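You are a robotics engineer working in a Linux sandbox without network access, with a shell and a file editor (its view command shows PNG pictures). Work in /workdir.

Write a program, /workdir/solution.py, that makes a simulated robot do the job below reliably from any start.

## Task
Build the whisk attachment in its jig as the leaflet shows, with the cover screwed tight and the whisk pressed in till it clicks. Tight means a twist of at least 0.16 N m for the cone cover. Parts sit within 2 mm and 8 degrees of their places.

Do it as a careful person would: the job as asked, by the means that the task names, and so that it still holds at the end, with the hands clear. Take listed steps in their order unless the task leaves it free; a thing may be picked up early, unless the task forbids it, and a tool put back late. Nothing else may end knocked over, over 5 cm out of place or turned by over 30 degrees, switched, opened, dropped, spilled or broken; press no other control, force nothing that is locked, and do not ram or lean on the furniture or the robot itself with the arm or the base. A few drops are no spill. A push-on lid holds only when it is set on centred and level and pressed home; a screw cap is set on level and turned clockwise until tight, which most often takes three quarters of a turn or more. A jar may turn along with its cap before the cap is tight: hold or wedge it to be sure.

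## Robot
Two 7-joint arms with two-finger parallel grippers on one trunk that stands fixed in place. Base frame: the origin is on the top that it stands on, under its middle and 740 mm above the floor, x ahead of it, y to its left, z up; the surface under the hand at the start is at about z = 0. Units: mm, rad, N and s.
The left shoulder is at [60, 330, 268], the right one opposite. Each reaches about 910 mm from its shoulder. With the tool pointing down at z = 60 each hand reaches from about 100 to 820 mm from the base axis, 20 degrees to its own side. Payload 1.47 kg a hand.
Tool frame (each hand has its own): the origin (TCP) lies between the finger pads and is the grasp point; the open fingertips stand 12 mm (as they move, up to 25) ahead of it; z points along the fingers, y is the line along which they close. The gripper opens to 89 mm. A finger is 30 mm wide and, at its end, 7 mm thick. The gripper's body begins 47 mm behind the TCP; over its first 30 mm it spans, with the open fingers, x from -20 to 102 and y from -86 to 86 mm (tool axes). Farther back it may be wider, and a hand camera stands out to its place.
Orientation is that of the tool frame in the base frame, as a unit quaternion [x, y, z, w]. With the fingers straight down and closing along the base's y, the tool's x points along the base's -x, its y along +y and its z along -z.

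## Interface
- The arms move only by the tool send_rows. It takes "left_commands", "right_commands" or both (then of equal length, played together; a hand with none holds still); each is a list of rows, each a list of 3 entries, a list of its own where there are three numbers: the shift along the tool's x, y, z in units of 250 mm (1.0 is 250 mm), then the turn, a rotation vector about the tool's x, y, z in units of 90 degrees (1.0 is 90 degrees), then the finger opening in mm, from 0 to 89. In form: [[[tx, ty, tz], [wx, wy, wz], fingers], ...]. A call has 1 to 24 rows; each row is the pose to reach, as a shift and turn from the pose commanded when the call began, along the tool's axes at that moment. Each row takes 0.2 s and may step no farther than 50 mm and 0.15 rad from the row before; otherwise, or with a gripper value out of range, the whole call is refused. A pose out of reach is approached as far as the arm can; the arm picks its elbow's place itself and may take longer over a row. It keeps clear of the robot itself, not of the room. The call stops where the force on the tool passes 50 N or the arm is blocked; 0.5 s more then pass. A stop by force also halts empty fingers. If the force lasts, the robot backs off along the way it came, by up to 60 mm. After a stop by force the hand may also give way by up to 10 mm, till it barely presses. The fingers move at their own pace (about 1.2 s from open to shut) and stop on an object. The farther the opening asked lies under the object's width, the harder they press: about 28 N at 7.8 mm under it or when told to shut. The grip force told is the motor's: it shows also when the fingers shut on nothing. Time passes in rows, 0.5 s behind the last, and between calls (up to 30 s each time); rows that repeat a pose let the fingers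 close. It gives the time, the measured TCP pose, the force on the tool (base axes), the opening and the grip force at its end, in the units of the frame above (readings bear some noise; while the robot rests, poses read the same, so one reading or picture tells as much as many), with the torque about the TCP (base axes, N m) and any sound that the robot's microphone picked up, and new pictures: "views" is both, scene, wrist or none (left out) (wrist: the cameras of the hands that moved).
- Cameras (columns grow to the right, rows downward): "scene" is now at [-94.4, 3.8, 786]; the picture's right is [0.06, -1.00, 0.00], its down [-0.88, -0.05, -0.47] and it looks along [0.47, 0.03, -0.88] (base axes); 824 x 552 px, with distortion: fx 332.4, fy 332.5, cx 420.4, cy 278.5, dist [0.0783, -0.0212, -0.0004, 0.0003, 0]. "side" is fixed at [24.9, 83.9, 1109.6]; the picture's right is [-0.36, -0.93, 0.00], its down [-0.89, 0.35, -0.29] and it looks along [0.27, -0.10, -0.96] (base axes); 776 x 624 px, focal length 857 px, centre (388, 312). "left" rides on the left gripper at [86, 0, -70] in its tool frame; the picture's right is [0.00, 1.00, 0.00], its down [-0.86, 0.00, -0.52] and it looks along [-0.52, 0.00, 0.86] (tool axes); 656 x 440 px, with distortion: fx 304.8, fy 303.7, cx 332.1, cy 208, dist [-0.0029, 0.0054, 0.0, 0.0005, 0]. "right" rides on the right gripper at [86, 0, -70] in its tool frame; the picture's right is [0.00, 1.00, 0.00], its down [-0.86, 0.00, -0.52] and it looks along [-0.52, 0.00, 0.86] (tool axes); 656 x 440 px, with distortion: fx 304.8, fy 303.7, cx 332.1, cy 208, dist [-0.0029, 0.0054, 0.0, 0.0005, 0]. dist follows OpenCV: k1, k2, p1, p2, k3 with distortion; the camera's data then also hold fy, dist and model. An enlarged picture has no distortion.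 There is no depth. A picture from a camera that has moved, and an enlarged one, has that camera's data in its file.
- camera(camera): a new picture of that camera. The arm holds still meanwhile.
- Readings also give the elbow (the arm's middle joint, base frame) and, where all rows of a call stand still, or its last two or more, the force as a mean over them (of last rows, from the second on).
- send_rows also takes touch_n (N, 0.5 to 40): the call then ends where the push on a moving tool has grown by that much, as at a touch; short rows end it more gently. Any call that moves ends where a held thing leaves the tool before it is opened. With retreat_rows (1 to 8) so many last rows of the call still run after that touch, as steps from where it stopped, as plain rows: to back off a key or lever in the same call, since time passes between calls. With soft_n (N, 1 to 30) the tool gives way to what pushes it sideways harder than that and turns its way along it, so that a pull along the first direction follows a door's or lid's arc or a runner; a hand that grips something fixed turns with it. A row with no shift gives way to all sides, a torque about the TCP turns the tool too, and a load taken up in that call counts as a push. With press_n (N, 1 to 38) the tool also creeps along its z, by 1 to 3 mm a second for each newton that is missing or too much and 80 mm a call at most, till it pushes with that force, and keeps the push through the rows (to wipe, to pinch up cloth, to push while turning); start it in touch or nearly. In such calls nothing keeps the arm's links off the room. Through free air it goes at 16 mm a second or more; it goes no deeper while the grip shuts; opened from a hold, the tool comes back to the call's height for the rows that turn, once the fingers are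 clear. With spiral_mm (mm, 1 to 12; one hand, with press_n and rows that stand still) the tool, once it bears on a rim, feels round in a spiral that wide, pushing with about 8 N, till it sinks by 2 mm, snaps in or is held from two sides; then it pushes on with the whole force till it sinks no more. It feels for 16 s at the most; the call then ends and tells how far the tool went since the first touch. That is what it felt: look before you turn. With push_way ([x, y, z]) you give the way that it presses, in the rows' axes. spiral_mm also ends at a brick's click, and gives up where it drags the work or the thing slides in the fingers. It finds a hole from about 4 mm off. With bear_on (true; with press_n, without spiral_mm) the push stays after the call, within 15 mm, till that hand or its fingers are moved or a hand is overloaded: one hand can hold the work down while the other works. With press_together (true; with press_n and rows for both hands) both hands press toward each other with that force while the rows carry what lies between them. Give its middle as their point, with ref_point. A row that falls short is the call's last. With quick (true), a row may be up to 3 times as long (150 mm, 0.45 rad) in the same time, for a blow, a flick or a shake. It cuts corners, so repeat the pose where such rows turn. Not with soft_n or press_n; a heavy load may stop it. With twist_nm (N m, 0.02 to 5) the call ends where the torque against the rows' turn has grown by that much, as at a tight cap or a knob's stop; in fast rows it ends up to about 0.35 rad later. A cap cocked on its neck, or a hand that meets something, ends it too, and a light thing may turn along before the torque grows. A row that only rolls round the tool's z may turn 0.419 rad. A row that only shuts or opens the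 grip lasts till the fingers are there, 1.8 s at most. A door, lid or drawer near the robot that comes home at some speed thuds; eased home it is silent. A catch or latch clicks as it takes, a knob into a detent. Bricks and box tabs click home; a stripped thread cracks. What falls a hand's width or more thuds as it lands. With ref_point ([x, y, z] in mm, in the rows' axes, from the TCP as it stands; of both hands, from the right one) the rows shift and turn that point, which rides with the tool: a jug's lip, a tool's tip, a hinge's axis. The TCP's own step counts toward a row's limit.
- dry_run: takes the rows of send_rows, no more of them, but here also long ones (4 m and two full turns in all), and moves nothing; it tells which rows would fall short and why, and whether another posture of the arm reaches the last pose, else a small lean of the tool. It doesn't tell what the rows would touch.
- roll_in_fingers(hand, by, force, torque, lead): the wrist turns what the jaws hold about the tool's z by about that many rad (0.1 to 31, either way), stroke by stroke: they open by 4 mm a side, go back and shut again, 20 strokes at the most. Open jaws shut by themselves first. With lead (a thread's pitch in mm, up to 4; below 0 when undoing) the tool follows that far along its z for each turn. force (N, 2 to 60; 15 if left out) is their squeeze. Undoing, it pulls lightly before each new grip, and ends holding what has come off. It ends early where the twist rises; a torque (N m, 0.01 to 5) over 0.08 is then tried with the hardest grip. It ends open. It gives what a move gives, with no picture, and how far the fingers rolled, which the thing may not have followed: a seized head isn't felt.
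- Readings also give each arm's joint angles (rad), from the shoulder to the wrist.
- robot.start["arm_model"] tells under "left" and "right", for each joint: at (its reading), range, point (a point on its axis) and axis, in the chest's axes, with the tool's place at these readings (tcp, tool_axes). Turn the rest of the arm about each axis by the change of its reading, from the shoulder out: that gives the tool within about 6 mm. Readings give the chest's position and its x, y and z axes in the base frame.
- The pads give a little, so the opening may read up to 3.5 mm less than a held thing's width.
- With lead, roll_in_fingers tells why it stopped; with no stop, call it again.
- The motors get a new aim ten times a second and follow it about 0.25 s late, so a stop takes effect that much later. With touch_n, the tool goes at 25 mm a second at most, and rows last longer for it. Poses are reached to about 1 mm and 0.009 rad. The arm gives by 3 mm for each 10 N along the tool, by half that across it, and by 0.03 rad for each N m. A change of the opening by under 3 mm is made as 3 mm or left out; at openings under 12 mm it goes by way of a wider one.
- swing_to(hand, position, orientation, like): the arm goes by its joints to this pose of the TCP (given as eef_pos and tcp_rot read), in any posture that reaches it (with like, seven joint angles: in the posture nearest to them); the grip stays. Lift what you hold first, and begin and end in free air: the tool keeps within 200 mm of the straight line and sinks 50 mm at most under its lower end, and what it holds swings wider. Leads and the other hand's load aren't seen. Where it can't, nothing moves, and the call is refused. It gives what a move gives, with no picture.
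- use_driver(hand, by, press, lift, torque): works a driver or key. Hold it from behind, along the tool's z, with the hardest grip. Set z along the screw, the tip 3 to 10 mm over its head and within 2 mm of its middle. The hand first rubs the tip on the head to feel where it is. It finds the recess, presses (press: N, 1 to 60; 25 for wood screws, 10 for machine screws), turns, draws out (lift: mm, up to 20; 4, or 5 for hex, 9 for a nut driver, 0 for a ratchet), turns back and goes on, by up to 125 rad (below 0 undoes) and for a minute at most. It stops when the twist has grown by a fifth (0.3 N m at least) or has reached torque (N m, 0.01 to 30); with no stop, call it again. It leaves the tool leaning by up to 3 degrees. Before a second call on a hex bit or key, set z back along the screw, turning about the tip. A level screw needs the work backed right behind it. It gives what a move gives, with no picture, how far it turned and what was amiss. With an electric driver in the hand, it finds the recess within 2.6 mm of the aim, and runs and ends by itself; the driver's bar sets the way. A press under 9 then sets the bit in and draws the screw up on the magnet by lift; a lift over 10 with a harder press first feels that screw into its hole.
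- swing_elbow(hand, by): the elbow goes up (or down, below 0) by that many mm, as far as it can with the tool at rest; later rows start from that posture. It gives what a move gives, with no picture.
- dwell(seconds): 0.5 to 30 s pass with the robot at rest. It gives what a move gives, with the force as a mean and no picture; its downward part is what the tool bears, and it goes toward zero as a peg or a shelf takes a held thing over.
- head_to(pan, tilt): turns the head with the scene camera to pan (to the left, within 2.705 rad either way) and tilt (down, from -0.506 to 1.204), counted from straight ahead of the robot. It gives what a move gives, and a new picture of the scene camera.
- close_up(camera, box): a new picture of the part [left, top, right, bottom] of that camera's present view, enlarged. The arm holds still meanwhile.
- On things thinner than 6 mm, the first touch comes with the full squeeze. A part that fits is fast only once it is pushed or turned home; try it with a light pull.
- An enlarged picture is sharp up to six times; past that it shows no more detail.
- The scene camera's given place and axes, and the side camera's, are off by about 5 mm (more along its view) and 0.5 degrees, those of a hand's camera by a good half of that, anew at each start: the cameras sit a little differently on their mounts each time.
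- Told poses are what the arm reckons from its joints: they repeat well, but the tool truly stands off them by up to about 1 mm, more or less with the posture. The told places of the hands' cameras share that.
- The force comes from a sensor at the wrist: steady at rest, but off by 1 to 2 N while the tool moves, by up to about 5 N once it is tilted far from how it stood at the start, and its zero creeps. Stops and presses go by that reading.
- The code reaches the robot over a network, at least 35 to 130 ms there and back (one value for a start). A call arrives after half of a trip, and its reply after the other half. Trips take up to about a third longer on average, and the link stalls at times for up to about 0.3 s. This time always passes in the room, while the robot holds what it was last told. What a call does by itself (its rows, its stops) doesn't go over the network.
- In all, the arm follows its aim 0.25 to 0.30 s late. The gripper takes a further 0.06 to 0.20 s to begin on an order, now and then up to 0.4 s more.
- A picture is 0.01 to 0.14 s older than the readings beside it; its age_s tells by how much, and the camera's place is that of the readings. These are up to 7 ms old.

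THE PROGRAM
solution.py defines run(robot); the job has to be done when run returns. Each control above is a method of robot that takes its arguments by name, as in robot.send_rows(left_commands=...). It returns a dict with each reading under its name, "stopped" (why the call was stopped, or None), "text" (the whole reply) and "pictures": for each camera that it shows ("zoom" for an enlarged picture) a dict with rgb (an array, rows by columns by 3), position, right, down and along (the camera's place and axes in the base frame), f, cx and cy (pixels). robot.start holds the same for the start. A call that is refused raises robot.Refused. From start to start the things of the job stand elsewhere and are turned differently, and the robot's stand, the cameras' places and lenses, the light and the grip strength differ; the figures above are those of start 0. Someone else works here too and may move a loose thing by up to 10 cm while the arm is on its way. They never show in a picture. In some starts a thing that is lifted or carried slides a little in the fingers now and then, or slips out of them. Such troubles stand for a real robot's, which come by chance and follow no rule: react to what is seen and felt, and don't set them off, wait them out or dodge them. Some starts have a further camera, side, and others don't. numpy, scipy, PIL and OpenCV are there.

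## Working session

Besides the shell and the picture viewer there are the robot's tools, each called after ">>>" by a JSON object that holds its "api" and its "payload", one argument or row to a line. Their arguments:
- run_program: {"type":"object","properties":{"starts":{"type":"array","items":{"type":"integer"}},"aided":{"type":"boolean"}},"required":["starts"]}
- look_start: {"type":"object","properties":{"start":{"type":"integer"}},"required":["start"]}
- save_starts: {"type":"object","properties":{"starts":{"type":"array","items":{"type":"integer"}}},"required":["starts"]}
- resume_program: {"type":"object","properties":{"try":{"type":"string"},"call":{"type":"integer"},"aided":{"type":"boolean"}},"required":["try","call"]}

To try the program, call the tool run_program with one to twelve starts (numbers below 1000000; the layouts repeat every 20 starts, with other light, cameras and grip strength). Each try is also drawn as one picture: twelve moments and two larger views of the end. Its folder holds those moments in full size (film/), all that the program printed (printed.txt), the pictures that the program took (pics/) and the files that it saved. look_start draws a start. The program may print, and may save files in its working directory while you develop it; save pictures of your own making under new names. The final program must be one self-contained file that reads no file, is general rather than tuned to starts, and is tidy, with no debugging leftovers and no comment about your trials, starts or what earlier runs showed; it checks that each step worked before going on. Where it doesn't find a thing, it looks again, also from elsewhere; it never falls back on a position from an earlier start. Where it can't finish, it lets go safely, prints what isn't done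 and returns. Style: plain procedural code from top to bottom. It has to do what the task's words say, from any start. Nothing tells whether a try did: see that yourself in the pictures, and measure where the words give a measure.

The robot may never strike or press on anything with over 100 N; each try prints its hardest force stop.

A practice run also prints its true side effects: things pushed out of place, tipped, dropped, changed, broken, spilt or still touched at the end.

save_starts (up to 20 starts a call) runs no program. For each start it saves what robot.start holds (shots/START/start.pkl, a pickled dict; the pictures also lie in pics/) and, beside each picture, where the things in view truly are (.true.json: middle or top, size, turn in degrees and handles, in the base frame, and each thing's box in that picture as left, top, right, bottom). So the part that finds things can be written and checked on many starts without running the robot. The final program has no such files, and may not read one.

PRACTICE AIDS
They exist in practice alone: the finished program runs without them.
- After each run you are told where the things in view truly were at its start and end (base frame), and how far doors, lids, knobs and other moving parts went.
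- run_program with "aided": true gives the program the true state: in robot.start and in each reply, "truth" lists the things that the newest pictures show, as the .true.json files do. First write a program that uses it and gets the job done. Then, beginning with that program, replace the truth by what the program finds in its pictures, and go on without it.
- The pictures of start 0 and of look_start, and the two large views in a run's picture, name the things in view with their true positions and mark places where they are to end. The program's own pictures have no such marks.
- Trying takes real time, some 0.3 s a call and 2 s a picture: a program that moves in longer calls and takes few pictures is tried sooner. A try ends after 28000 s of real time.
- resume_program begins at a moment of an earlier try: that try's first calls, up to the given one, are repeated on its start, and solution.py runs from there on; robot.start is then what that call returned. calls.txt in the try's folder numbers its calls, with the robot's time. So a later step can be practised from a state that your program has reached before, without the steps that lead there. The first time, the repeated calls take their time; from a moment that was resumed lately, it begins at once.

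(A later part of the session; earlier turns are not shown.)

```bash
cd /workdir && wc -l dev/src/* dev/*.py && cat dev/src/10_models.py
```

```text
   186 dev/src/10_models.py
   172 dev/src/20_vision.py
   118 dev/src/30_motion.py
   138 dev/src/40_room.py
    46 dev/src/50_find.py
   255 dev/src/60_steps.py
    11 dev/build.py
    45 dev/cal0.py
    42 dev/cal1.py
    58 dev/debug.py
    14 dev/e1.py
    22 dev/e2.py
    27 dev/e3.py
    30 dev/e4.py
    16 dev/geo.py
    15 dev/kin.py
    39 dev/lib0.py
    35 dev/mock.py
    11 dev/mont.py
    12 dev/overview.py
    42 dev/prof.py
    85 dev/refine.py
    85 dev/refine2.py
     8 dev/show.py
    13 dev/truth.py
    52 dev/vis0.py
    16 dev/wh.py
   133 dev/x1.py
    39 dev/x2.py
    49 dev/x3.py
    36 dev/x4.py
  1850 total
"""Builds the whisk attachment in its jig, in the leaflet's order.

Units are mm, rad and N.  A part's pose is (position of the middle of its underside, rotation matrix).
A hand's pose is [x, y, z, yaw, lean]: at yaw 0 and lean 0 the fingers point down and the camera faces the robot.
"""
import cv2
import numpy as np
from scipy.spatial.transform import Rotation

TURN = 2 * np.pi
UP = np.array([0.0, 0.0, 1.0])

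# ---------------------------------------------------------------- the parts

PLATE_TOP = 8.0
PIN_CIRCLE = 13.2
PIN_SPOTS = [PIN_CIRCLE * np.array([np.cos(a), np.sin(a), 0]) for a in np.arange(3) * TURN / 3]


def toothed(count, flank, z):
    """Outline of a gear's face; flank lists (radius, half width) from root to tip."""
    side = [(r, -w / r) for r, w in flank] + [(r, w / r) for r, w in flank[::-1]]
    ring = [(r * np.cos(a + k * TURN / count), r * np.sin(a + k * TURN / count), z)
            for k in range(count) for r, a in side]
    return ring + ring[:1]


def hoop(centre, radius, z):
    return [(centre[0] + radius * np.cos(a), centre[1] + radius * np.sin(a), z) for a in np.linspace(0, TURN, 17)]


def lug(x):
    root = 28.2 * np.sign(x)
    return [[(root, 7, 10.4), (x, 7, 10.4), (x, -7, 10.4), (root, -7, 10.4)],
            [(x, 7, 10.4), (x, 7, 0), (x, -7, 0), (x, -7, 10.4)]]


def washer(bore, outer, height, inner_bevel, outer_bevel, foot):
    return [(bore, foot), (outer, foot), (outer, height - outer_bevel), (outer - outer_bevel, height),
            (bore + inner_bevel, height), (bore, height - inner_bevel)]


GEAR_FLANK = [(5.35, 1.16), (6.45, 1.0), (7.72, 0.37)]
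PIN = [(0, 7.4), (2, 7.4), (2, 21.25), (0.8, 22.5), (0, 22.5)]
WIRE = [(3, 47), (9, 79.5), (14.5, 94), (19, 109.5), (22.3, 124), (20.5, 139), (14.5, 149.5), (0, 158.5)]

# profile: (radius, height) round the section; rims: those of its corners that show as circles (all, if left out);
# sides: those of its edges that show as outlines; lines: further edges; folds: turns that look alike (0: round);
# bulk: (radius, top) of stacked cylinders that hold it; width: across the fingers; hold: the fingertips' height
# on it; seat: its underside's height when fitted; release: that height when it is let go, if the fingers need room.
PARTS = {
    "cup": dict(profile=[(6.75, 0.5), (28.9, 0.5), (28.9, 14.0), (26.2, 14.3), (26.2, 23), (25.4, 24), (24.1, 24),
                         (23.5, 23.4), (23.5, 20.6), (10.95, 20.6), (10.1, 19.8), (10.1, 15.7), (6.75, 15.7)],
                rims=[1, 2, 5, 6, 8, 9, 10, 11, 12], sides=[1], lines=lug(32.4) + lug(-32.4), folds=2,
                bulk=[(33, 10.5), (29, 14), (26.3, 24)], width=52.5, hold=15.2, seat=8),
    "bush": dict(profile=washer(5.22, 10, 9, 0.8, 0.8, 0.85), sides=[1], folds=0,
                 bulk=[(10, 9)], width=20, hold=5.5, seat=23.7, release=27.5),
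    "sun pinion": dict(profile=[(0, 0), (4.9, 0), (4.9, 15), (7.6, 15), (7.6, 19), (5.35, 19), (5.35, 29), (0, 29)],
                       rims=[1, 3], sides=[1, 3], lines=[toothed(12, GEAR_FLANK, 29)], folds=12,
                       bulk=[(5, 15), (7.7, 29)], width=15, hold=20, seat=17.7),
    "carrier": dict(profile=[(10.45, 0.4), (18.35, 0.4), (18.35, 7.1), (18.05, 7.4), (10.45, 7.4)], rims=[0, 1, 2, 4],
                    sides=[1], pins=True, folds=3,
                    bulk=[(18.4, 7.4), (15.3, 22.5)], width=36.7, hold=3.2, seat=28.6, release=30.5),
    "planet": dict(profile=[(2.25, 0), (5.35, 0), (5.35, 10.25), (2.25, 10.25)], rims=[3],
                   lines=[toothed(12, GEAR_FLANK, 10.25)], folds=12,
                   bulk=[(7.7, 10.25)], width=14, hold=5.5, seat=36.3, release=42.5),
    "ring gear": dict(profile=[(21, 0), (23.35, 0), (23.35, 18), (21, 18)], rims=[1, 2], sides=[1],
                      lines=[toothed(36, [(18.6, 1.28), (19.8, 0.83), (21, 0.25)], 18)], folds=36,
                      bulk=[(23.4, 18)], width=46.7, hold=8, seat=28.6),
    "spindle": dict(profile=[(0, 0), (18.35, 0), (18.35, 7.2), (17.95, 7.6), (6, 7.6), (6, 39.6), (5, 40.6),
                             (4, 40.6), (2.8, 39.3), (2.8, 30), (0, 30)], sides=[1, 4],
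                    lines=[hoop(spot, 2.4, 7.6) for spot in PIN_SPOTS], folds=3,
                    bulk=[(18.4, 7.6), (6, 40.6)], width=12, hold=22, seat=46.6),
    "spacer": dict(profile=[(6.3, 0), (9, 0), (9, 8), (7.05, 8), (6.3, 7.25)], sides=[1], folds=0,
                   bulk=[(9, 8)], width=18, hold=2, seat=54.2),
    "bearing": dict(profile=[(6.3, 0.4), (11, 0.4), (11, 7.5), (10.5, 8), (9.6, 8), (7.7, 8), (6.85, 8), (6.3, 7.45)],
                    sides=[1], folds=0, bulk=[(11, 8)], width=22, hold=2, seat=62.2),
    "cover": dict(profile=[(6.55, 0), (29.2, 0), (29.2, 25.4), (15.4, 44.6), (14.4, 51.3), (13.4, 52.3), (6.55, 52.3)],
                  rims=[1, 2, 4, 5, 6], sides=[1, 2], folds=0,
                  bulk=[(29.5, 29), (25, 38), (19, 52.3)], width=58.5, hold=11, seat=22.3),
    "seal": dict(profile=washer(6.3, 10.5, 8, 0.72, 1.2, 0.75), sides=[1], folds=0,
                 bulk=[(10.5, 8)], width=21, hold=2, seat=74.6),
    "whisk": dict(profile=[(0, 0), (2.5, 0), (2.5, 9), (6.5, 9), (6.5, 42.5), (4, 45), (0, 45)], rims=[1, 3, 4],
                  sides=[1, 3], folds=8,
                  lines=[[(r * np.cos(k * TURN / 8), r * np.sin(k * TURN / 8), z) for r, z in WIRE] for k in range(8)],
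                  bulk=[(2.5, 9), (6.5, 60), (10, 80), (15, 95), (20, 110), (23, 145), (17, 159)],
                  width=13, hold=29, seat=78.2),
}
for part in PARTS.values():
    part.update(radius=max(r for r, _ in part["bulk"]), height=part["bulk"][-1][1])

ORDER = ["cup", "bush", "sun pinion", "carrier", "planet", "planet", "planet", "ring gear", "spindle", "spacer",
         "bearing", "cover", "seal", "whisk"]


def spin(angle):
    c, s = np.cos(angle), np.sin(angle)
    return np.array([[c, -s, 0], [s, c, 0], [0, 0, 1]])


def heading(rotation):
    return np.arctan2(rotation[1, 0] - rotation[0, 1], rotation[0, 0] + rotation[1, 1])


def tilt(rotation):
    return np.arccos(np.clip(rotation[2, 2], -1, 1))


def bearing_of(vector):
    return np.arctan2(vector[1], vector[0])


def lying(pose):
    return abs(pose[1][2, 2]) < 0.85


def along(pose, height):
    """The point so far up a thing's axis."""
    return pose[0] + height * pose[1][:, 2]


def wrap(angle, period=TURN):
    return (angle + period / 2) % period - period / 2


def arc(radius, z, angles):
    c, s = np.cos(angles), np.sin(angles)
    return np.stack([radius * c, radius * s, z + 0 * c, -s, c, 0 * c], 1)


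def stroke(a, b, spacing=1.2):
    a, b = np.array(a, float), np.array(b, float)
    length = np.linalg.norm(b - a)
    count = max(1, int(length / spacing))
    return np.c_[a + np.outer((np.arange(count) + 0.5) / count, b - a), np.tile((b - a) / length, (count, 1))]


def lathe_edges(profile, rims, sides, eye):
    """Points and tangents on the circles and outlines of a turned shape, seen from eye."""
    edges = [arc(r, z, np.linspace(0, TURN, int(16 + 4 * r), endpoint=False))
             for k, (r, z) in enumerate(profile) if r > 0 and (rims is None or k in rims)]
    for (r0, z0), (r1, z1) in (profile[k:k + 2] for k in sides):
        graze = (r0 + (r1 - r0) * (eye[2] - z0) / (z1 - z0)) / np.hypot(eye[0], eye[1])
        if abs(graze) < 0.97:
            for angle in np.arctan2(eye[1], eye[0]) + np.arccos(graze) * np.array([-1, 1]):
                edges.append(stroke(spin(angle) @ [r0, 0, z0], spin(angle) @ [r1, 0, z1]))
    return np.vstack(edges)


def shaded(profile, points, eye):
    """Which of the points the turned shape hides from eye."""
    solid = np.zeros((700, 400), np.uint8)
    cv2.fillPoly(solid, [np.int32(np.round(np.array(profile) * 10 + [0, 10]))], 1)
    solid = cv2.erode(solid, np.ones((3, 3)))
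    way = (eye - points) / np.linalg.norm(eye - points, axis=1, keepdims=True)
    path = points[:, None] + np.r_[0.5:4:0.3, 4:100:1.3][:, None] * way[:, None]
    rows = np.clip(path[..., 2] * 10 + 10.5, 0, 699).astype(int)
    columns = np.clip(np.hypot(path[..., 0], path[..., 1]) * 10 + 0.5, 0, 399).astype(int)
    return solid[rows, columns].any(1)


def jig_edges(eye):
    angles = np.radians(np.r_[-70:71:2.5, 110:251:2.5])
    facing = np.cos(angles) * eye[0] + np.sin(angles) * eye[1]
    corners = [(47.45 * x, 61.45 * y, 0) for x, y in ((1, 1), (-1, 1), (-1, -1), (1, -1), (1, 1))]
    return np.vstack([arc(36.9, 8, angles[facing <= 36.9]), arc(36.9, 0, angles[facing > 36.9]),
                      arc(29.4, 0, angles[facing < 29.4]), arc(29.4, 7.6, angles[facing >= 29.4])]
                     + [stroke(a, b, 3) for a, b in zip(corners, corners[1:])])


def part_edges(name, eye):
    """Points and tangents on the edges of a thing that show from eye, all in the thing's own frame."""
    if name == "jig":
        return jig_edges(eye)
    part = PARTS[name]
    edges = [lathe_edges(part["profile"], part.get("rims"), part.get("sides", []), eye)]
    edges += [stroke(a, b) for line in part.get("lines", []) for a, b in zip(line, line[1:])]
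    solids = [(part["profile"], np.zeros(3))]
    if part.get("pins"):
        edges += [lathe_edges(PIN, [2, 3], [1], eye - spot) + np.r_[spot, 0, 0, 0] for spot in PIN_SPOTS]
        solids += [(PIN, spot) for spot in PIN_SPOTS]
    edges = np.vstack(edges)
    for profile, spot in solids:
        edges = edges[~shaded(profile, edges[:, :3] - spot, eye - spot)]
    return edges
```

```bash
cd /workdir && cat dev/src/20_vision.py dev/src/30_motion.py
```

```text
# ---------------------------------------------------------------- measuring in pictures


def make_view(picture, position=None):
    """A picture with its camera: axes holds right, down and along as columns."""
    u, _, v = np.linalg.svd(np.stack([picture["right"], picture["down"], picture["along"]], 1))
    image = cv2.GaussianBlur(16 * np.sqrt(picture["rgb"].astype(np.float32) + 4), (0, 0), 1.0)
    grain = np.median(np.linalg.norm(image[::3, 1:] - image[::3, :-1], axis=2))
    return dict(rgb=picture["rgb"], image=image, grain=max(grain, 0.5), axes=u @ v,
                eye=np.array(picture["position"] if position is None else position, float),
                focal=np.array([picture["f"], picture.get("fy", picture["f"])]),
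                centre=np.array([picture["cx"], picture["cy"]]) - 0.5)


def remounted(view, error):
    """The view with its camera shifted and turned by error, given in the camera's axes."""
    return dict(view, eye=view["eye"] + view["axes"] @ error[:3],
                axes=view["axes"] @ Rotation.from_rotvec(error[3:]).as_matrix())


def project(view, points):
    local = (np.asarray(points, float) - view["eye"]) @ view["axes"]
    return view["centre"] + view["focal"] * local[..., :2] / np.maximum(local[..., 2:], 1)


def on_plane(view, pixels, z):
    flat = (np.asarray(pixels, float) - view["centre"]) / view["focal"]
    way = np.concatenate([flat, np.ones_like(flat[..., :1])], -1) @ view["axes"].T
    return view["eye"] + way * (z - view["eye"][2]) / np.minimum(way[..., 2:], -1e-3)


def pixels_per_mm(view, point):
    return view["focal"][0] / ((point - view["eye"]) @ view["axes"][:, 2])


def within(view, pixels, margin=3):
    return ((pixels > margin) & (pixels < np.array(view["rgb"].shape[1::-1]) - 1 - margin)).all(-1)


def sample(image, pixels):
    pixels = pixels.astype(np.float32)
    return cv2.remap(image, pixels[..., 0], pixels[..., 1], cv2.INTER_LINEAR, borderMode=cv2.BORDER_REPLICATE)


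def seen_edges(view, name, pose):
    """The thing's edges, in its own frame, that lie in the picture and aren't hidden by fingers or other parts."""
    position, rotation = pose
    edges = part_edges(name, (view["eye"] - position) @ rotation)
    points = edges[:, :3] @ rotation.T + position
    pixels = project(view, points)
    keep = within(view, pixels)
    for hull, origin, outward in view.get("fingers", []):
        covered = np.array([cv2.pointPolygonTest(hull, tuple(pixel), False) > 0 for pixel in pixels.tolist()], bool)
        keep &= ~(covered & ((points - origin) @ outward > 0.5))
    for other, (origin, axes) in view.get("solids", []):
        keep &= ~shaded(PARTS[other]["profile"], (points - origin) @ axes, (view["eye"] - origin) @ axes)
    return edges[keep]


def edge_normals(view, edges, pose):
    position, rotation = pose
    points = edges[:, :3] @ rotation.T + position
    pixels = project(view, points)
    along = project(view, points + 0.05 * edges[:, 3:] @ rotation.T) - pixels
    along /= np.linalg.norm(along, axis=1, keepdims=True) + 1e-9
    return pixels, along[:, ::-1] * [-1, 1]


def snap(view, edges, pose, reach):
    """For each edge point: the picture's edge near it (within reach pixels), its normal and a weight."""
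    pixels, normals = edge_normals(view, edges, pose)
    steps = np.arange(-np.ceil(reach) - 1, np.ceil(reach) + 1.1, 0.5)
    line = pixels[:, None] + steps[:, None] * normals[:, None]
    aside = 1.5 * normals[:, None, ::-1] * [-1, 1]
    shades = sum(sample(view["image"], line + k * aside) for k in (-1, 0, 1)) / 3
    slope = np.linalg.norm(shades[:, 2:] - shades[:, :-2], axis=2)
    inner, steps = slope[:, 1:-1], steps[2:-2]
    merit = np.sqrt(inner) * (inner >= slope[:, 2:]) * (inner >= slope[:, :-2]) * np.exp(-(steps / reach) ** 2)
    rows, best = np.arange(len(pixels)), merit.argmax(1)
    a, b, c = slope[rows, best], slope[rows, best + 1], slope[rows, best + 2]
    offset = np.clip(steps[best] + 0.25 * (a - c) / np.minimum(a - 2 * b + c, -1e-6), -reach - 1, reach + 1)
    weight = np.clip((b - 1.3 * view["grain"]) / (3 + 2 * view["grain"]), 0, 1) * (merit.max(1) > 0)
    return pixels + offset[:, None] * normals, normals, weight


def solve(misses, start, slack, guess, soft):
    """One robust Gauss-Newton step from guess; each unknown is tied to start within its slack."""
    now = misses(guess)
    jacobian = np.stack([(misses(guess + 1e-4 * unit) - now) / 1e-4 for unit in np.eye(len(guess))], 1)
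    tie = (3 * soft / np.asarray(slack, float)) ** 2
    step = np.zeros(len(guess))
    for _ in range(5):
        weighted = jacobian.T / (1 + ((now + jacobian @ step) / soft) ** 2)
        step = -np.linalg.solve(weighted @ jacobian + np.diag(tie), weighted @ now + tie * (guess - start))
    return guess + step


def nudged(pose, change, pivot):
    """The pose shifted by change[:3] and turned by change[3:] about the point pivot mm up its axis."""
    position, rotation = pose
    turned = Rotation.from_rotvec(change[3:]).as_matrix() @ rotation
    return position + change[:3] + pivot * (rotation[:, 2] - turned[:, 2]), turned


def fit(view, name, pose, rise=0.3, lean=0.002, reach=1.0):
    """Lays the thing's edges on the picture's.  rise and lean say how far its height and tilt may be off, reach
    how far (mm) its edges.  Gives the pose and the share of its edges that were found."""
    part = PARTS.get(name, dict(height=0, folds=2))
    slack = [5, 5, rise, lean, lean, 0.3 if part["folds"] or lying(pose) else 1e-4]
    pivot, change, share = min(part["height"], 45) * 0.7, np.zeros(6), 0.0
    for pixels in np.geomspace(max(3, reach * pixels_per_mm(view, pose[0])), 2, 6).tolist() + [2]:
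        edges = seen_edges(view, name, nudged(pose, change, pivot))
        if len(edges) < 25:
            return pose, 0.0
        found, normals, weight = snap(view, edges, nudged(pose, change, pivot), pixels)

        def misses(trial):
            position, rotation = nudged(pose, trial, pivot)
            return ((project(view, edges[:, :3] @ rotation.T + position) - found) * normals).sum(1)

        change = solve(lambda trial: weight * misses(trial), np.zeros(6), slack, change, pixels / 4)
        share = np.mean(np.minimum(2 * weight, 1) * (np.abs(misses(change)) < 1.2))
    return nudged(pose, change, pivot), share


def edge_field(view, scale):
    """The picture's edges at a reduced scale, each as a vector at twice its angle and of length up to 1."""
    key = round(scale, 1)
    fields = view.setdefault("fields", {})
    if key not in fields:
        image = cv2.resize(view["image"], None, fx=key, fy=key, interpolation=cv2.INTER_AREA)
        gx, gy = cv2.Scharr(image, -1, 1, 0) / 32, cv2.Scharr(image, -1, 0, 1) / 32
        field = np.dstack([(gx * gx - gy * gy).sum(2), (2 * gx * gy).sum(2)])
        energy = (gx * gx + gy * gy).sum(2)
        fields[key] = cv2.GaussianBlur(field / (energy + 9 + 4 * np.median(energy))[..., None], (0, 0), 0.6)
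    return fields[key], key


def match(view, name, pose, radius, fineness=3.0):
    """Slides the thing level by up to radius mm to where its edges agree best with the picture: (score, pose)."""
    position, rotation = pose
    edges = seen_edges(view, name, pose)
    if len(edges) < 25:
        return 0.0, pose
    middle = position + rotation @ edges[:, :3].mean(0)
    field, scale = edge_field(view, np.clip(fineness / pixels_per_mm(view, middle), 0.2, 1))
    pixels, normals = edge_normals(view, edges, pose)
    cells = np.round((pixels + 0.5) * scale - 0.5).astype(int)
    low, room = cells.min(0), int(radius * pixels_per_mm(view, middle) * scale) + 1
    template = np.zeros(tuple(cells.max(0) - low + 1)[::-1] + (2,), np.float32)
    doubled = np.stack([normals[:, 0] ** 2 - normals[:, 1] ** 2, 2 * normals[:, 0] * normals[:, 1]], 1)
    np.add.at(template, (cells[:, 1] - low[1], cells[:, 0] - low[0]), doubled / len(edges))
    shift = np.float32([[1, 0, room - low[0]], [0, 1, room - low[1]]])
    window = cv2.warpAffine(field, shift, (template.shape[1] + 2 * room, template.shape[0] + 2 * room))
    _, score, _, best = cv2.minMaxLoc(cv2.matchTemplate(window, template, cv2.TM_CCORR))
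    moved = on_plane(view, project(view, middle) + (np.array(best) - room) / scale, middle[2])
    return score, (position + moved - middle, rotation)


def locate(view, name, pose, radius, any_turn=True, rise=0.3, lean=0.002):
    """Finds the thing within radius mm of the pose and fits it: (pose, share of its edges found)."""
    part = PARTS.get(name, dict(folds=2))
    turns = [0.0]
    if any_turn and part["folds"]:
        turns = np.linspace(0, TURN / part["folds"], {2: 36, 3: 20}.get(part["folds"], 5), endpoint=False)
    for reach in (radius, 2.0) if radius > 4 else (radius,):
        position, rotation = pose
        tries = [match(view, name, (position, rotation @ spin(turn)), reach) for turn in turns]
        pose = max(tries, key=lambda found: found[0])[1]
    return fit(view, name, pose, rise, lean, 0.7)


# ---------------------------------------------------------------- moving

SIDE = {"left": 1, "right": -1}
SHOULDER = {hand: np.array([60.0, 330.0 * side]) for hand, side in SIDE.items()}
WRIST_BACK = 247.0
CAMERA_SPOT = np.array([86.0, 0.0, -70.0])
OPEN, SHUT = 89.0, 0.0

# What the program knows: the last readings; for each hand its commanded pose and opening, its camera's error,
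# the jig as it sees it and what it holds; the loose things on the bench; the parts fitted so far.
state = {}


class Trouble(Exception):
    """A step went wrong and may be tried again."""


def tool_axes(pose):
    c, s = np.cos(pose[4]), np.sin(pose[4])
    return spin(pose[3]) @ np.array([[-c, 0, -s], [0, 1, 0], [s, 0, -c]])


def tip_reach(opening):
    """How far the fingertips stand ahead of the TCP."""
    return np.sqrt(55 ** 2 - (opening / 2 - 9) ** 2) - 29.8


def reading(hand, name):
    return np.array(state["readings"][f"{hand}_{name}"], float)


def measured_frame(hand):
    return reading(hand, "eef_pos"), Rotation.from_quat(reading(hand, "tcp_rot")).as_matrix()


def here(hand):
    """The hand's measured pose, its yaw counted on past whole turns."""
    position, axes = measured_frame(hand)
    yaw = state[hand]["yaw"] + wrap(np.arctan2(-axes[0, 1], axes[1, 1]) - state[hand]["yaw"])
    return np.r_[position, yaw, np.arctan2(axes[2, 0], -axes[2, 2])]


def rows_for(hand, poses, opening):
    position, axes = measured_frame(hand)
    return [[((pose[:3] - position) @ axes / 250).tolist(),
             (Rotation.from_matrix(axes.T @ tool_axes(pose)).as_rotvec() / (TURN / 4)).tolist(), float(opening)]
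            for pose in poses]


def send(robot, hand, rows, **options):
    """Plays the rows and gives why they were stopped, if they were."""
    state["readings"] = robot.send_rows(**{f"{hand}_commands": rows}, **options)
    state[hand].update(opening=rows[-1][2], yaw=here(hand)[3])
    return state["readings"]["stopped"]


def path(start, goals, step):
    poses = []
    for goal in goals:
        change = np.array(goal, float) - start
        count = int(np.ceil(max(np.linalg.norm(change[:3]) / step, np.hypot(change[3], change[4]) / 0.135, 1)))
        poses += [start + change * (k + 1) / count for k in range(count)]
        start = poses[-1]
    return poses


def move(robot, hand, goals, opening=None, step=42.0, rest=0, **options):
    """Goes through the goals in straight lines and rests for some rows.  Gives why it was stopped, if it was."""
    opening = state[hand]["opening"] if opening is None else opening
    poses = path(here(hand), goals, step)
    poses += poses[-1:] * rest
    for first in range(0, len(poses), 22):
        stopped = send(robot, hand, rows_for(hand, poses[first:first + 22], opening), **options)
        if stopped:
            return stopped
    return None


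def raised(pose, by):
    return pose + [0, 0, by, 0, 0]


def still(opening, count=2):
    return [[[0, 0, 0], [0, 0, 0], float(opening)]] * count


def azimuth(hand, point):
    return bearing_of(point[:2] - SHOULDER[hand])


def wrist_yaws(hand, point, yaw, period):
    """The yaws, equal to yaw but for whole periods, that the wrist allows over the point."""
    middle = azimuth(hand, point) + SIDE[hand] * np.radians(168)
    yaws = middle + wrap(yaw - middle, period) + period * np.arange(-40, 41)
    return yaws[np.abs(yaws - middle) <= np.radians(158)]


def hand_view(robot, hand, point, half):
    """An enlarged picture from the hand's camera of the space half mm round the point."""
    arm = state[hand]
    pose = here(hand)
    axes = tool_axes(pose)
    eye = pose[:3] + axes @ CAMERA_SPOT
    nominal = dict(eye=eye, axes=axes @ [[0, -0.855, -0.518], [1, 0, 0], [0, -0.518, 0.855]], **arm["lens"])
    nominal = remounted(nominal, arm["mount"])
    size = arm["size"] * np.clip(2 * half * pixels_per_mm(nominal, point) / arm["size"][1], 1 / 5.5, 1)
    corner = np.clip(project(nominal, point) - size / 2, 0, arm["size"] - size)
    picture = robot.close_up(camera=hand, box=np.r_[corner, corner + size].tolist())["pictures"]["zoom"]
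    view = remounted(make_view(picture, eye), arm["mount"])
    gap, tip = reading(hand, "width") / 2, tip_reach(reading(hand, "width"))
    view["fingers"] = []
    for side in (-1, 1):
        corners = np.array([(x, side * y, z) for x in (-16, 16)
                            for y, z in ((gap, tip + 1), (gap + 9, tip + 1), (gap, -30), (gap + 25, -30))])
        hull = cv2.convexHull(project(view, pose[:3] + corners @ axes.T).astype(np.float32))
        view["fingers"].append((hull, pose[:3] + side * gap * axes[:, 1], side * axes[:, 1]))
    return view
```

```bash
cd /workdir && cat dev/src/40_room.py dev/src/50_find.py
```

```text
# ---------------------------------------------------------------- keeping clear of things

PARKED = [0.9, -1.0, -0.75, 2.2, -0.65, 1.75, -1.6]


def discs(name, pose):
    """Rows of (x, y, radius, top): upright cylinders that together hold the thing."""
    slant, bottom, rows = np.sin(tilt(pose[1])), 0.0, []
    for radius, top in PARTS[name]["bulk"]:
        for height in np.linspace(bottom, top, 2 + int((top - bottom) * slant / 8)):
            point = along(pose, height)
            rows.append([point[0], point[1], radius, point[2] + radius * slant])
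        bottom = top
    return np.array(rows)


def slab(pose, length, width, top):
    spots = np.array([(x, y, 0) for x in np.linspace(-1, 1, int(length / 12)) * (length / 2 - 7)
                      for y in np.linspace(-1, 1, int(width / 12)) * (width / 2 - 7)]) @ pose[1].T + pose[0]
    return np.c_[spots[:, :2], np.tile([9, top], (len(spots), 1))]


def obstacles(but=None):
    """Everything on the bench as discs, but for the given thing."""
    jig = state["jig"]
    things = [thing for thing in state["loose"] + state["fitted"] if thing is not but]
    return np.vstack([slab(jig, 95, 123, PLATE_TOP + 2), [[*jig[0][:2], 37, PLATE_TOP + 8]], state["furniture"]]
                     + [discs(thing["name"], thing["pose"]) for thing in things])


def finger_points(opening):
    gap, tip = opening / 2, tip_reach(opening)
    return np.array([(x, side * (gap + out), tip - back) for x in np.linspace(-15, 15, 5) for side in (-1, 1)
                     for out, back in ((0, 0), (7, 0), (13, 10), (14, 25), (15, 42), (25, 52), (36, 62))])


BODY_POINTS = np.array([(x, y, -47) for x in (-20, 0, 20) for y in np.linspace(-66, 66, 11)]
                       + [(x, y, -47) for x in np.linspace(36, 102, 6) for y in np.linspace(-36, 36, 7)]
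                       + [(42 * np.cos(a), 64 * np.sin(a), z) for a in np.arange(16) * TURN / 16 for z in (-77, -165)])


def hand_points(pose, opening, held=None):
    """Points on the outside of the hand at this pose, and of what it holds."""
    points = [finger_points(opening), BODY_POINTS]
    if held:
        (position, rotation), bottom = held["pose"], 0.0
        for radius, top in PARTS[held["name"]]["bulk"]:
            angles = np.linspace(0, TURN, int(6 + radius / 2), endpoint=False)
            for r, z in ((radius, bottom), (radius, top), (radius / 2, bottom)):
                points.append(arc(r, z, angles)[:, :3] @ rotation.T + position)
            bottom = top
    return np.vstack(points) @ tool_axes(pose).T + pose[:3]


def gaps(points, blocks):
    """Level distances from each point to each disc."""
    return np.hypot(points[:, :1] - blocks[:, 0], points[:, 1:2] - blocks[:, 1]) - blocks[:, 2]


def clearance(points, blocks):
    """The least level distance from the points to a disc that reaches up to them."""
    return np.where(points[:, 2:] < blocks[:, 3] + 1, gaps(points, blocks), 99).min(initial=99)


def lift_needed(points, blocks, margin):
    """How far the points must rise to pass over the bench and all discs within margin of them."""
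    return max(np.where(gaps(points, blocks) < margin, blocks[:, 3] - points[:, 2:], -999).max(), -points[:, 2].min())


def wrist_spot(pose):
    return pose[:2] - WRIST_BACK * tool_axes(pose)[:2, 2]


def arm_room(hand, pose):
    """Roughly how far (mm) the pose lies inside what the arm can do; below 0 it is outside."""
    other = SHOULDER["left" if hand == "right" else "right"]
    points = hand_points(pose, 40)[:, :2]
    stretch = np.linalg.norm(wrist_spot(pose) - SHOULDER[hand])
    return min(stretch - 195, 725 - stretch - 0.6 * max(pose[2] - 100, 0),
               np.linalg.norm(wrist_spot(pose) - other) - 135, np.linalg.norm(wrist_spot(pose)) - 75,
               np.linalg.norm(points, axis=1).min() - 30,
               *(np.linalg.norm(points - base, axis=1).min() - 63 for base in SHOULDER.values()))


def route(hand, goal, step):
    """Poses from here to the goal on a curve round the hand's own shoulder."""
    start = here(hand)
    ends = np.array([[np.linalg.norm(wrist_spot(pose) - SHOULDER[hand]), azimuth(hand, wrist_spot(pose))]
                     for pose in (start, goal)])
    length = np.hypot(ends[1, 0] - ends[0, 0], ends[:, 0].max() * (ends[1, 1] - ends[0, 1]))
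    count = int(max(length / step, np.hypot(*(goal - start)[3:]) / 0.13)) + 1
    poses = np.linspace(start, goal, count + 1)
    for pose, (radius, angle) in zip(poses, np.linspace(*ends, count + 1)):
        pose[:2] += SHOULDER[hand] + (spin(angle) @ [radius, 0, 0])[:2] - wrist_spot(pose)
    return poses


def travel(robot, hand, goal, opening=None, rest=2):
    """Takes the hand to the goal over whatever stands between: high and brisk when empty, low when it carries."""
    held, start, blocks = state[hand]["held"], here(hand), obstacles()
    poses = route(hand, goal, 30 if held else 40)
    width = reading(hand, "width") if held else max(reading(hand, "width"), opening or 0)
    floor = np.array([pose[2] + lift_needed(hand_points(pose, width, held), blocks, 14) for pose in poses])
    floor = floor + 12 if held else np.maximum(floor + 25, 105)
    floor = np.array([floor[max(k - 1, 0):k + 2].max() for k in range(len(floor))])
    steps = np.arange(len(poses))
    poses[:, 2] = np.max([floor, start[2] - 14 * steps, goal[2] - 22 * steps[::-1]], 0)
    stopped = move(robot, hand, [*poses, goal], opening, rest=rest, step=46)
    if stopped:
        raise Trouble(stopped)
    if np.abs((here(hand) - goal) * [1, 1, 1, 100, 100]).max() > 1.5:
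        move(robot, hand, [goal], rest=rest)
    if np.abs((here(hand) - goal) * [1, 1, 1, 100, 100]).max() > 4:
        raise Trouble("the arm didn't get to its place")


def in_reach(robot, hand, goal, opening):
    """Asks the robot whether the arm gets to the goal and the space over it, unless that is plain."""
    if arm_room(hand, goal) > 70 and abs(goal[4]) < 0.1:
        return True
    poses = route(hand, raised(goal, 70), 60)
    poses = [*poses[np.unique(np.linspace(1, len(poses) - 1, 12).astype(int))], raised(goal, 35), goal]
    return "short" not in robot.dry_run(**{f"{hand}_commands": rows_for(hand, poses, opening)})["text"]


def park(robot, hand):
    """Takes the empty hand up and aside, with the shoulder turned back out of the head camera's view."""
    pose, goal = here(hand), np.array([330, 460 * SIDE[hand], 320, 1.3 * SIDE[hand], 0])
    if np.linalg.norm(pose[:3] - goal[:3]) > 20:
        if state["jig"] is None:
            move(robot, hand, [np.r_[pose[:2], 330, pose[3:]], goal])
        else:
            travel(robot, hand, goal, OPEN, rest=0)
    if abs(reading(hand, "joint angles")[0] - PARKED[0]) > 0.25:
        turn = Rotation.from_matrix(tool_axes(goal)).as_quat().tolist()
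        state["readings"] = robot.swing_to(hand=hand, position=goal[:3].tolist(), orientation=turn, like=PARKED)


# ---------------------------------------------------------------- finding things


def calibrate(robot, hand, jig):
    """Looks at the jig from several sides to learn how the hand's camera sits and where this hand has the jig."""
    arm = state[hand]
    views, poses = [], []
    first = azimuth(hand, jig[0]) + SIDE[hand] * np.radians(25)
    for turn, back, height in ((0, 10, 170), (0, 30, 105), (1.1, 30, 105), (2.2, 30, 105)):
        yaw = first + SIDE[hand] * turn
        travel(robot, hand, np.r_[jig[0] + spin(yaw) @ [back, 0, height], yaw, 0], OPEN, rest=3)
        views.append(hand_view(robot, hand, jig[0], 78))
        pose, share = locate(views[-1], "jig", jig, 25 if not poses else 10, any_turn=False, rise=5)
        pose, share = fit(views[-1], "jig", pose, rise=5, lean=0.01, reach=4)
        if share < 0.4:
            raise Trouble("the jig isn't where it was seen")
        poses.append(pose)
        jig = (np.r_[pose[0][:2], PLATE_TOP], spin(heading(pose[1])))
    start = unknown = np.r_[np.zeros(6), jig[0][:2], heading(jig[1])]
    marks = []
    for view, pose in zip(views, poses):
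        edges = seen_edges(view, "jig", pose)
        marks.append((view, edges[:, :3]) + snap(view, edges, pose, 2))

    def misses(trial):
        return np.concatenate([
            weight * ((project(remounted(view, trial[:6]), points @ spin(trial[8]).T + [*trial[6:8], PLATE_TOP])
                       - found) * normals).sum(1) for view, points, found, normals, weight in marks])

    for soft in (8, 4, 2, 1, 1):
        unknown = solve(misses, start, [3, 3, 3, 0.003, 0.003, 0.003, 20, 20, 0.2], unknown, soft)
    arm["mount"] = arm["mount"] + unknown[:6]
    arm["jig"] = (np.r_[unknown[6:8], PLATE_TOP], spin(unknown[8]))


def begin(robot):
    state.clear()
    state.update(readings=robot.start, jig=None, loose=[], fitted=[])
    for hand in SIDE:
        picture = robot.start["pictures"][hand]
        state[hand] = dict(yaw=0.0, opening=OPEN, mount=np.zeros(6), jig=None, held=None,
                           size=np.array(picture["rgb"].shape[1::-1], float),
                           lens=dict(focal=np.full(2, picture["f"]), centre=np.array([picture["cx"], picture["cy"]])))
```

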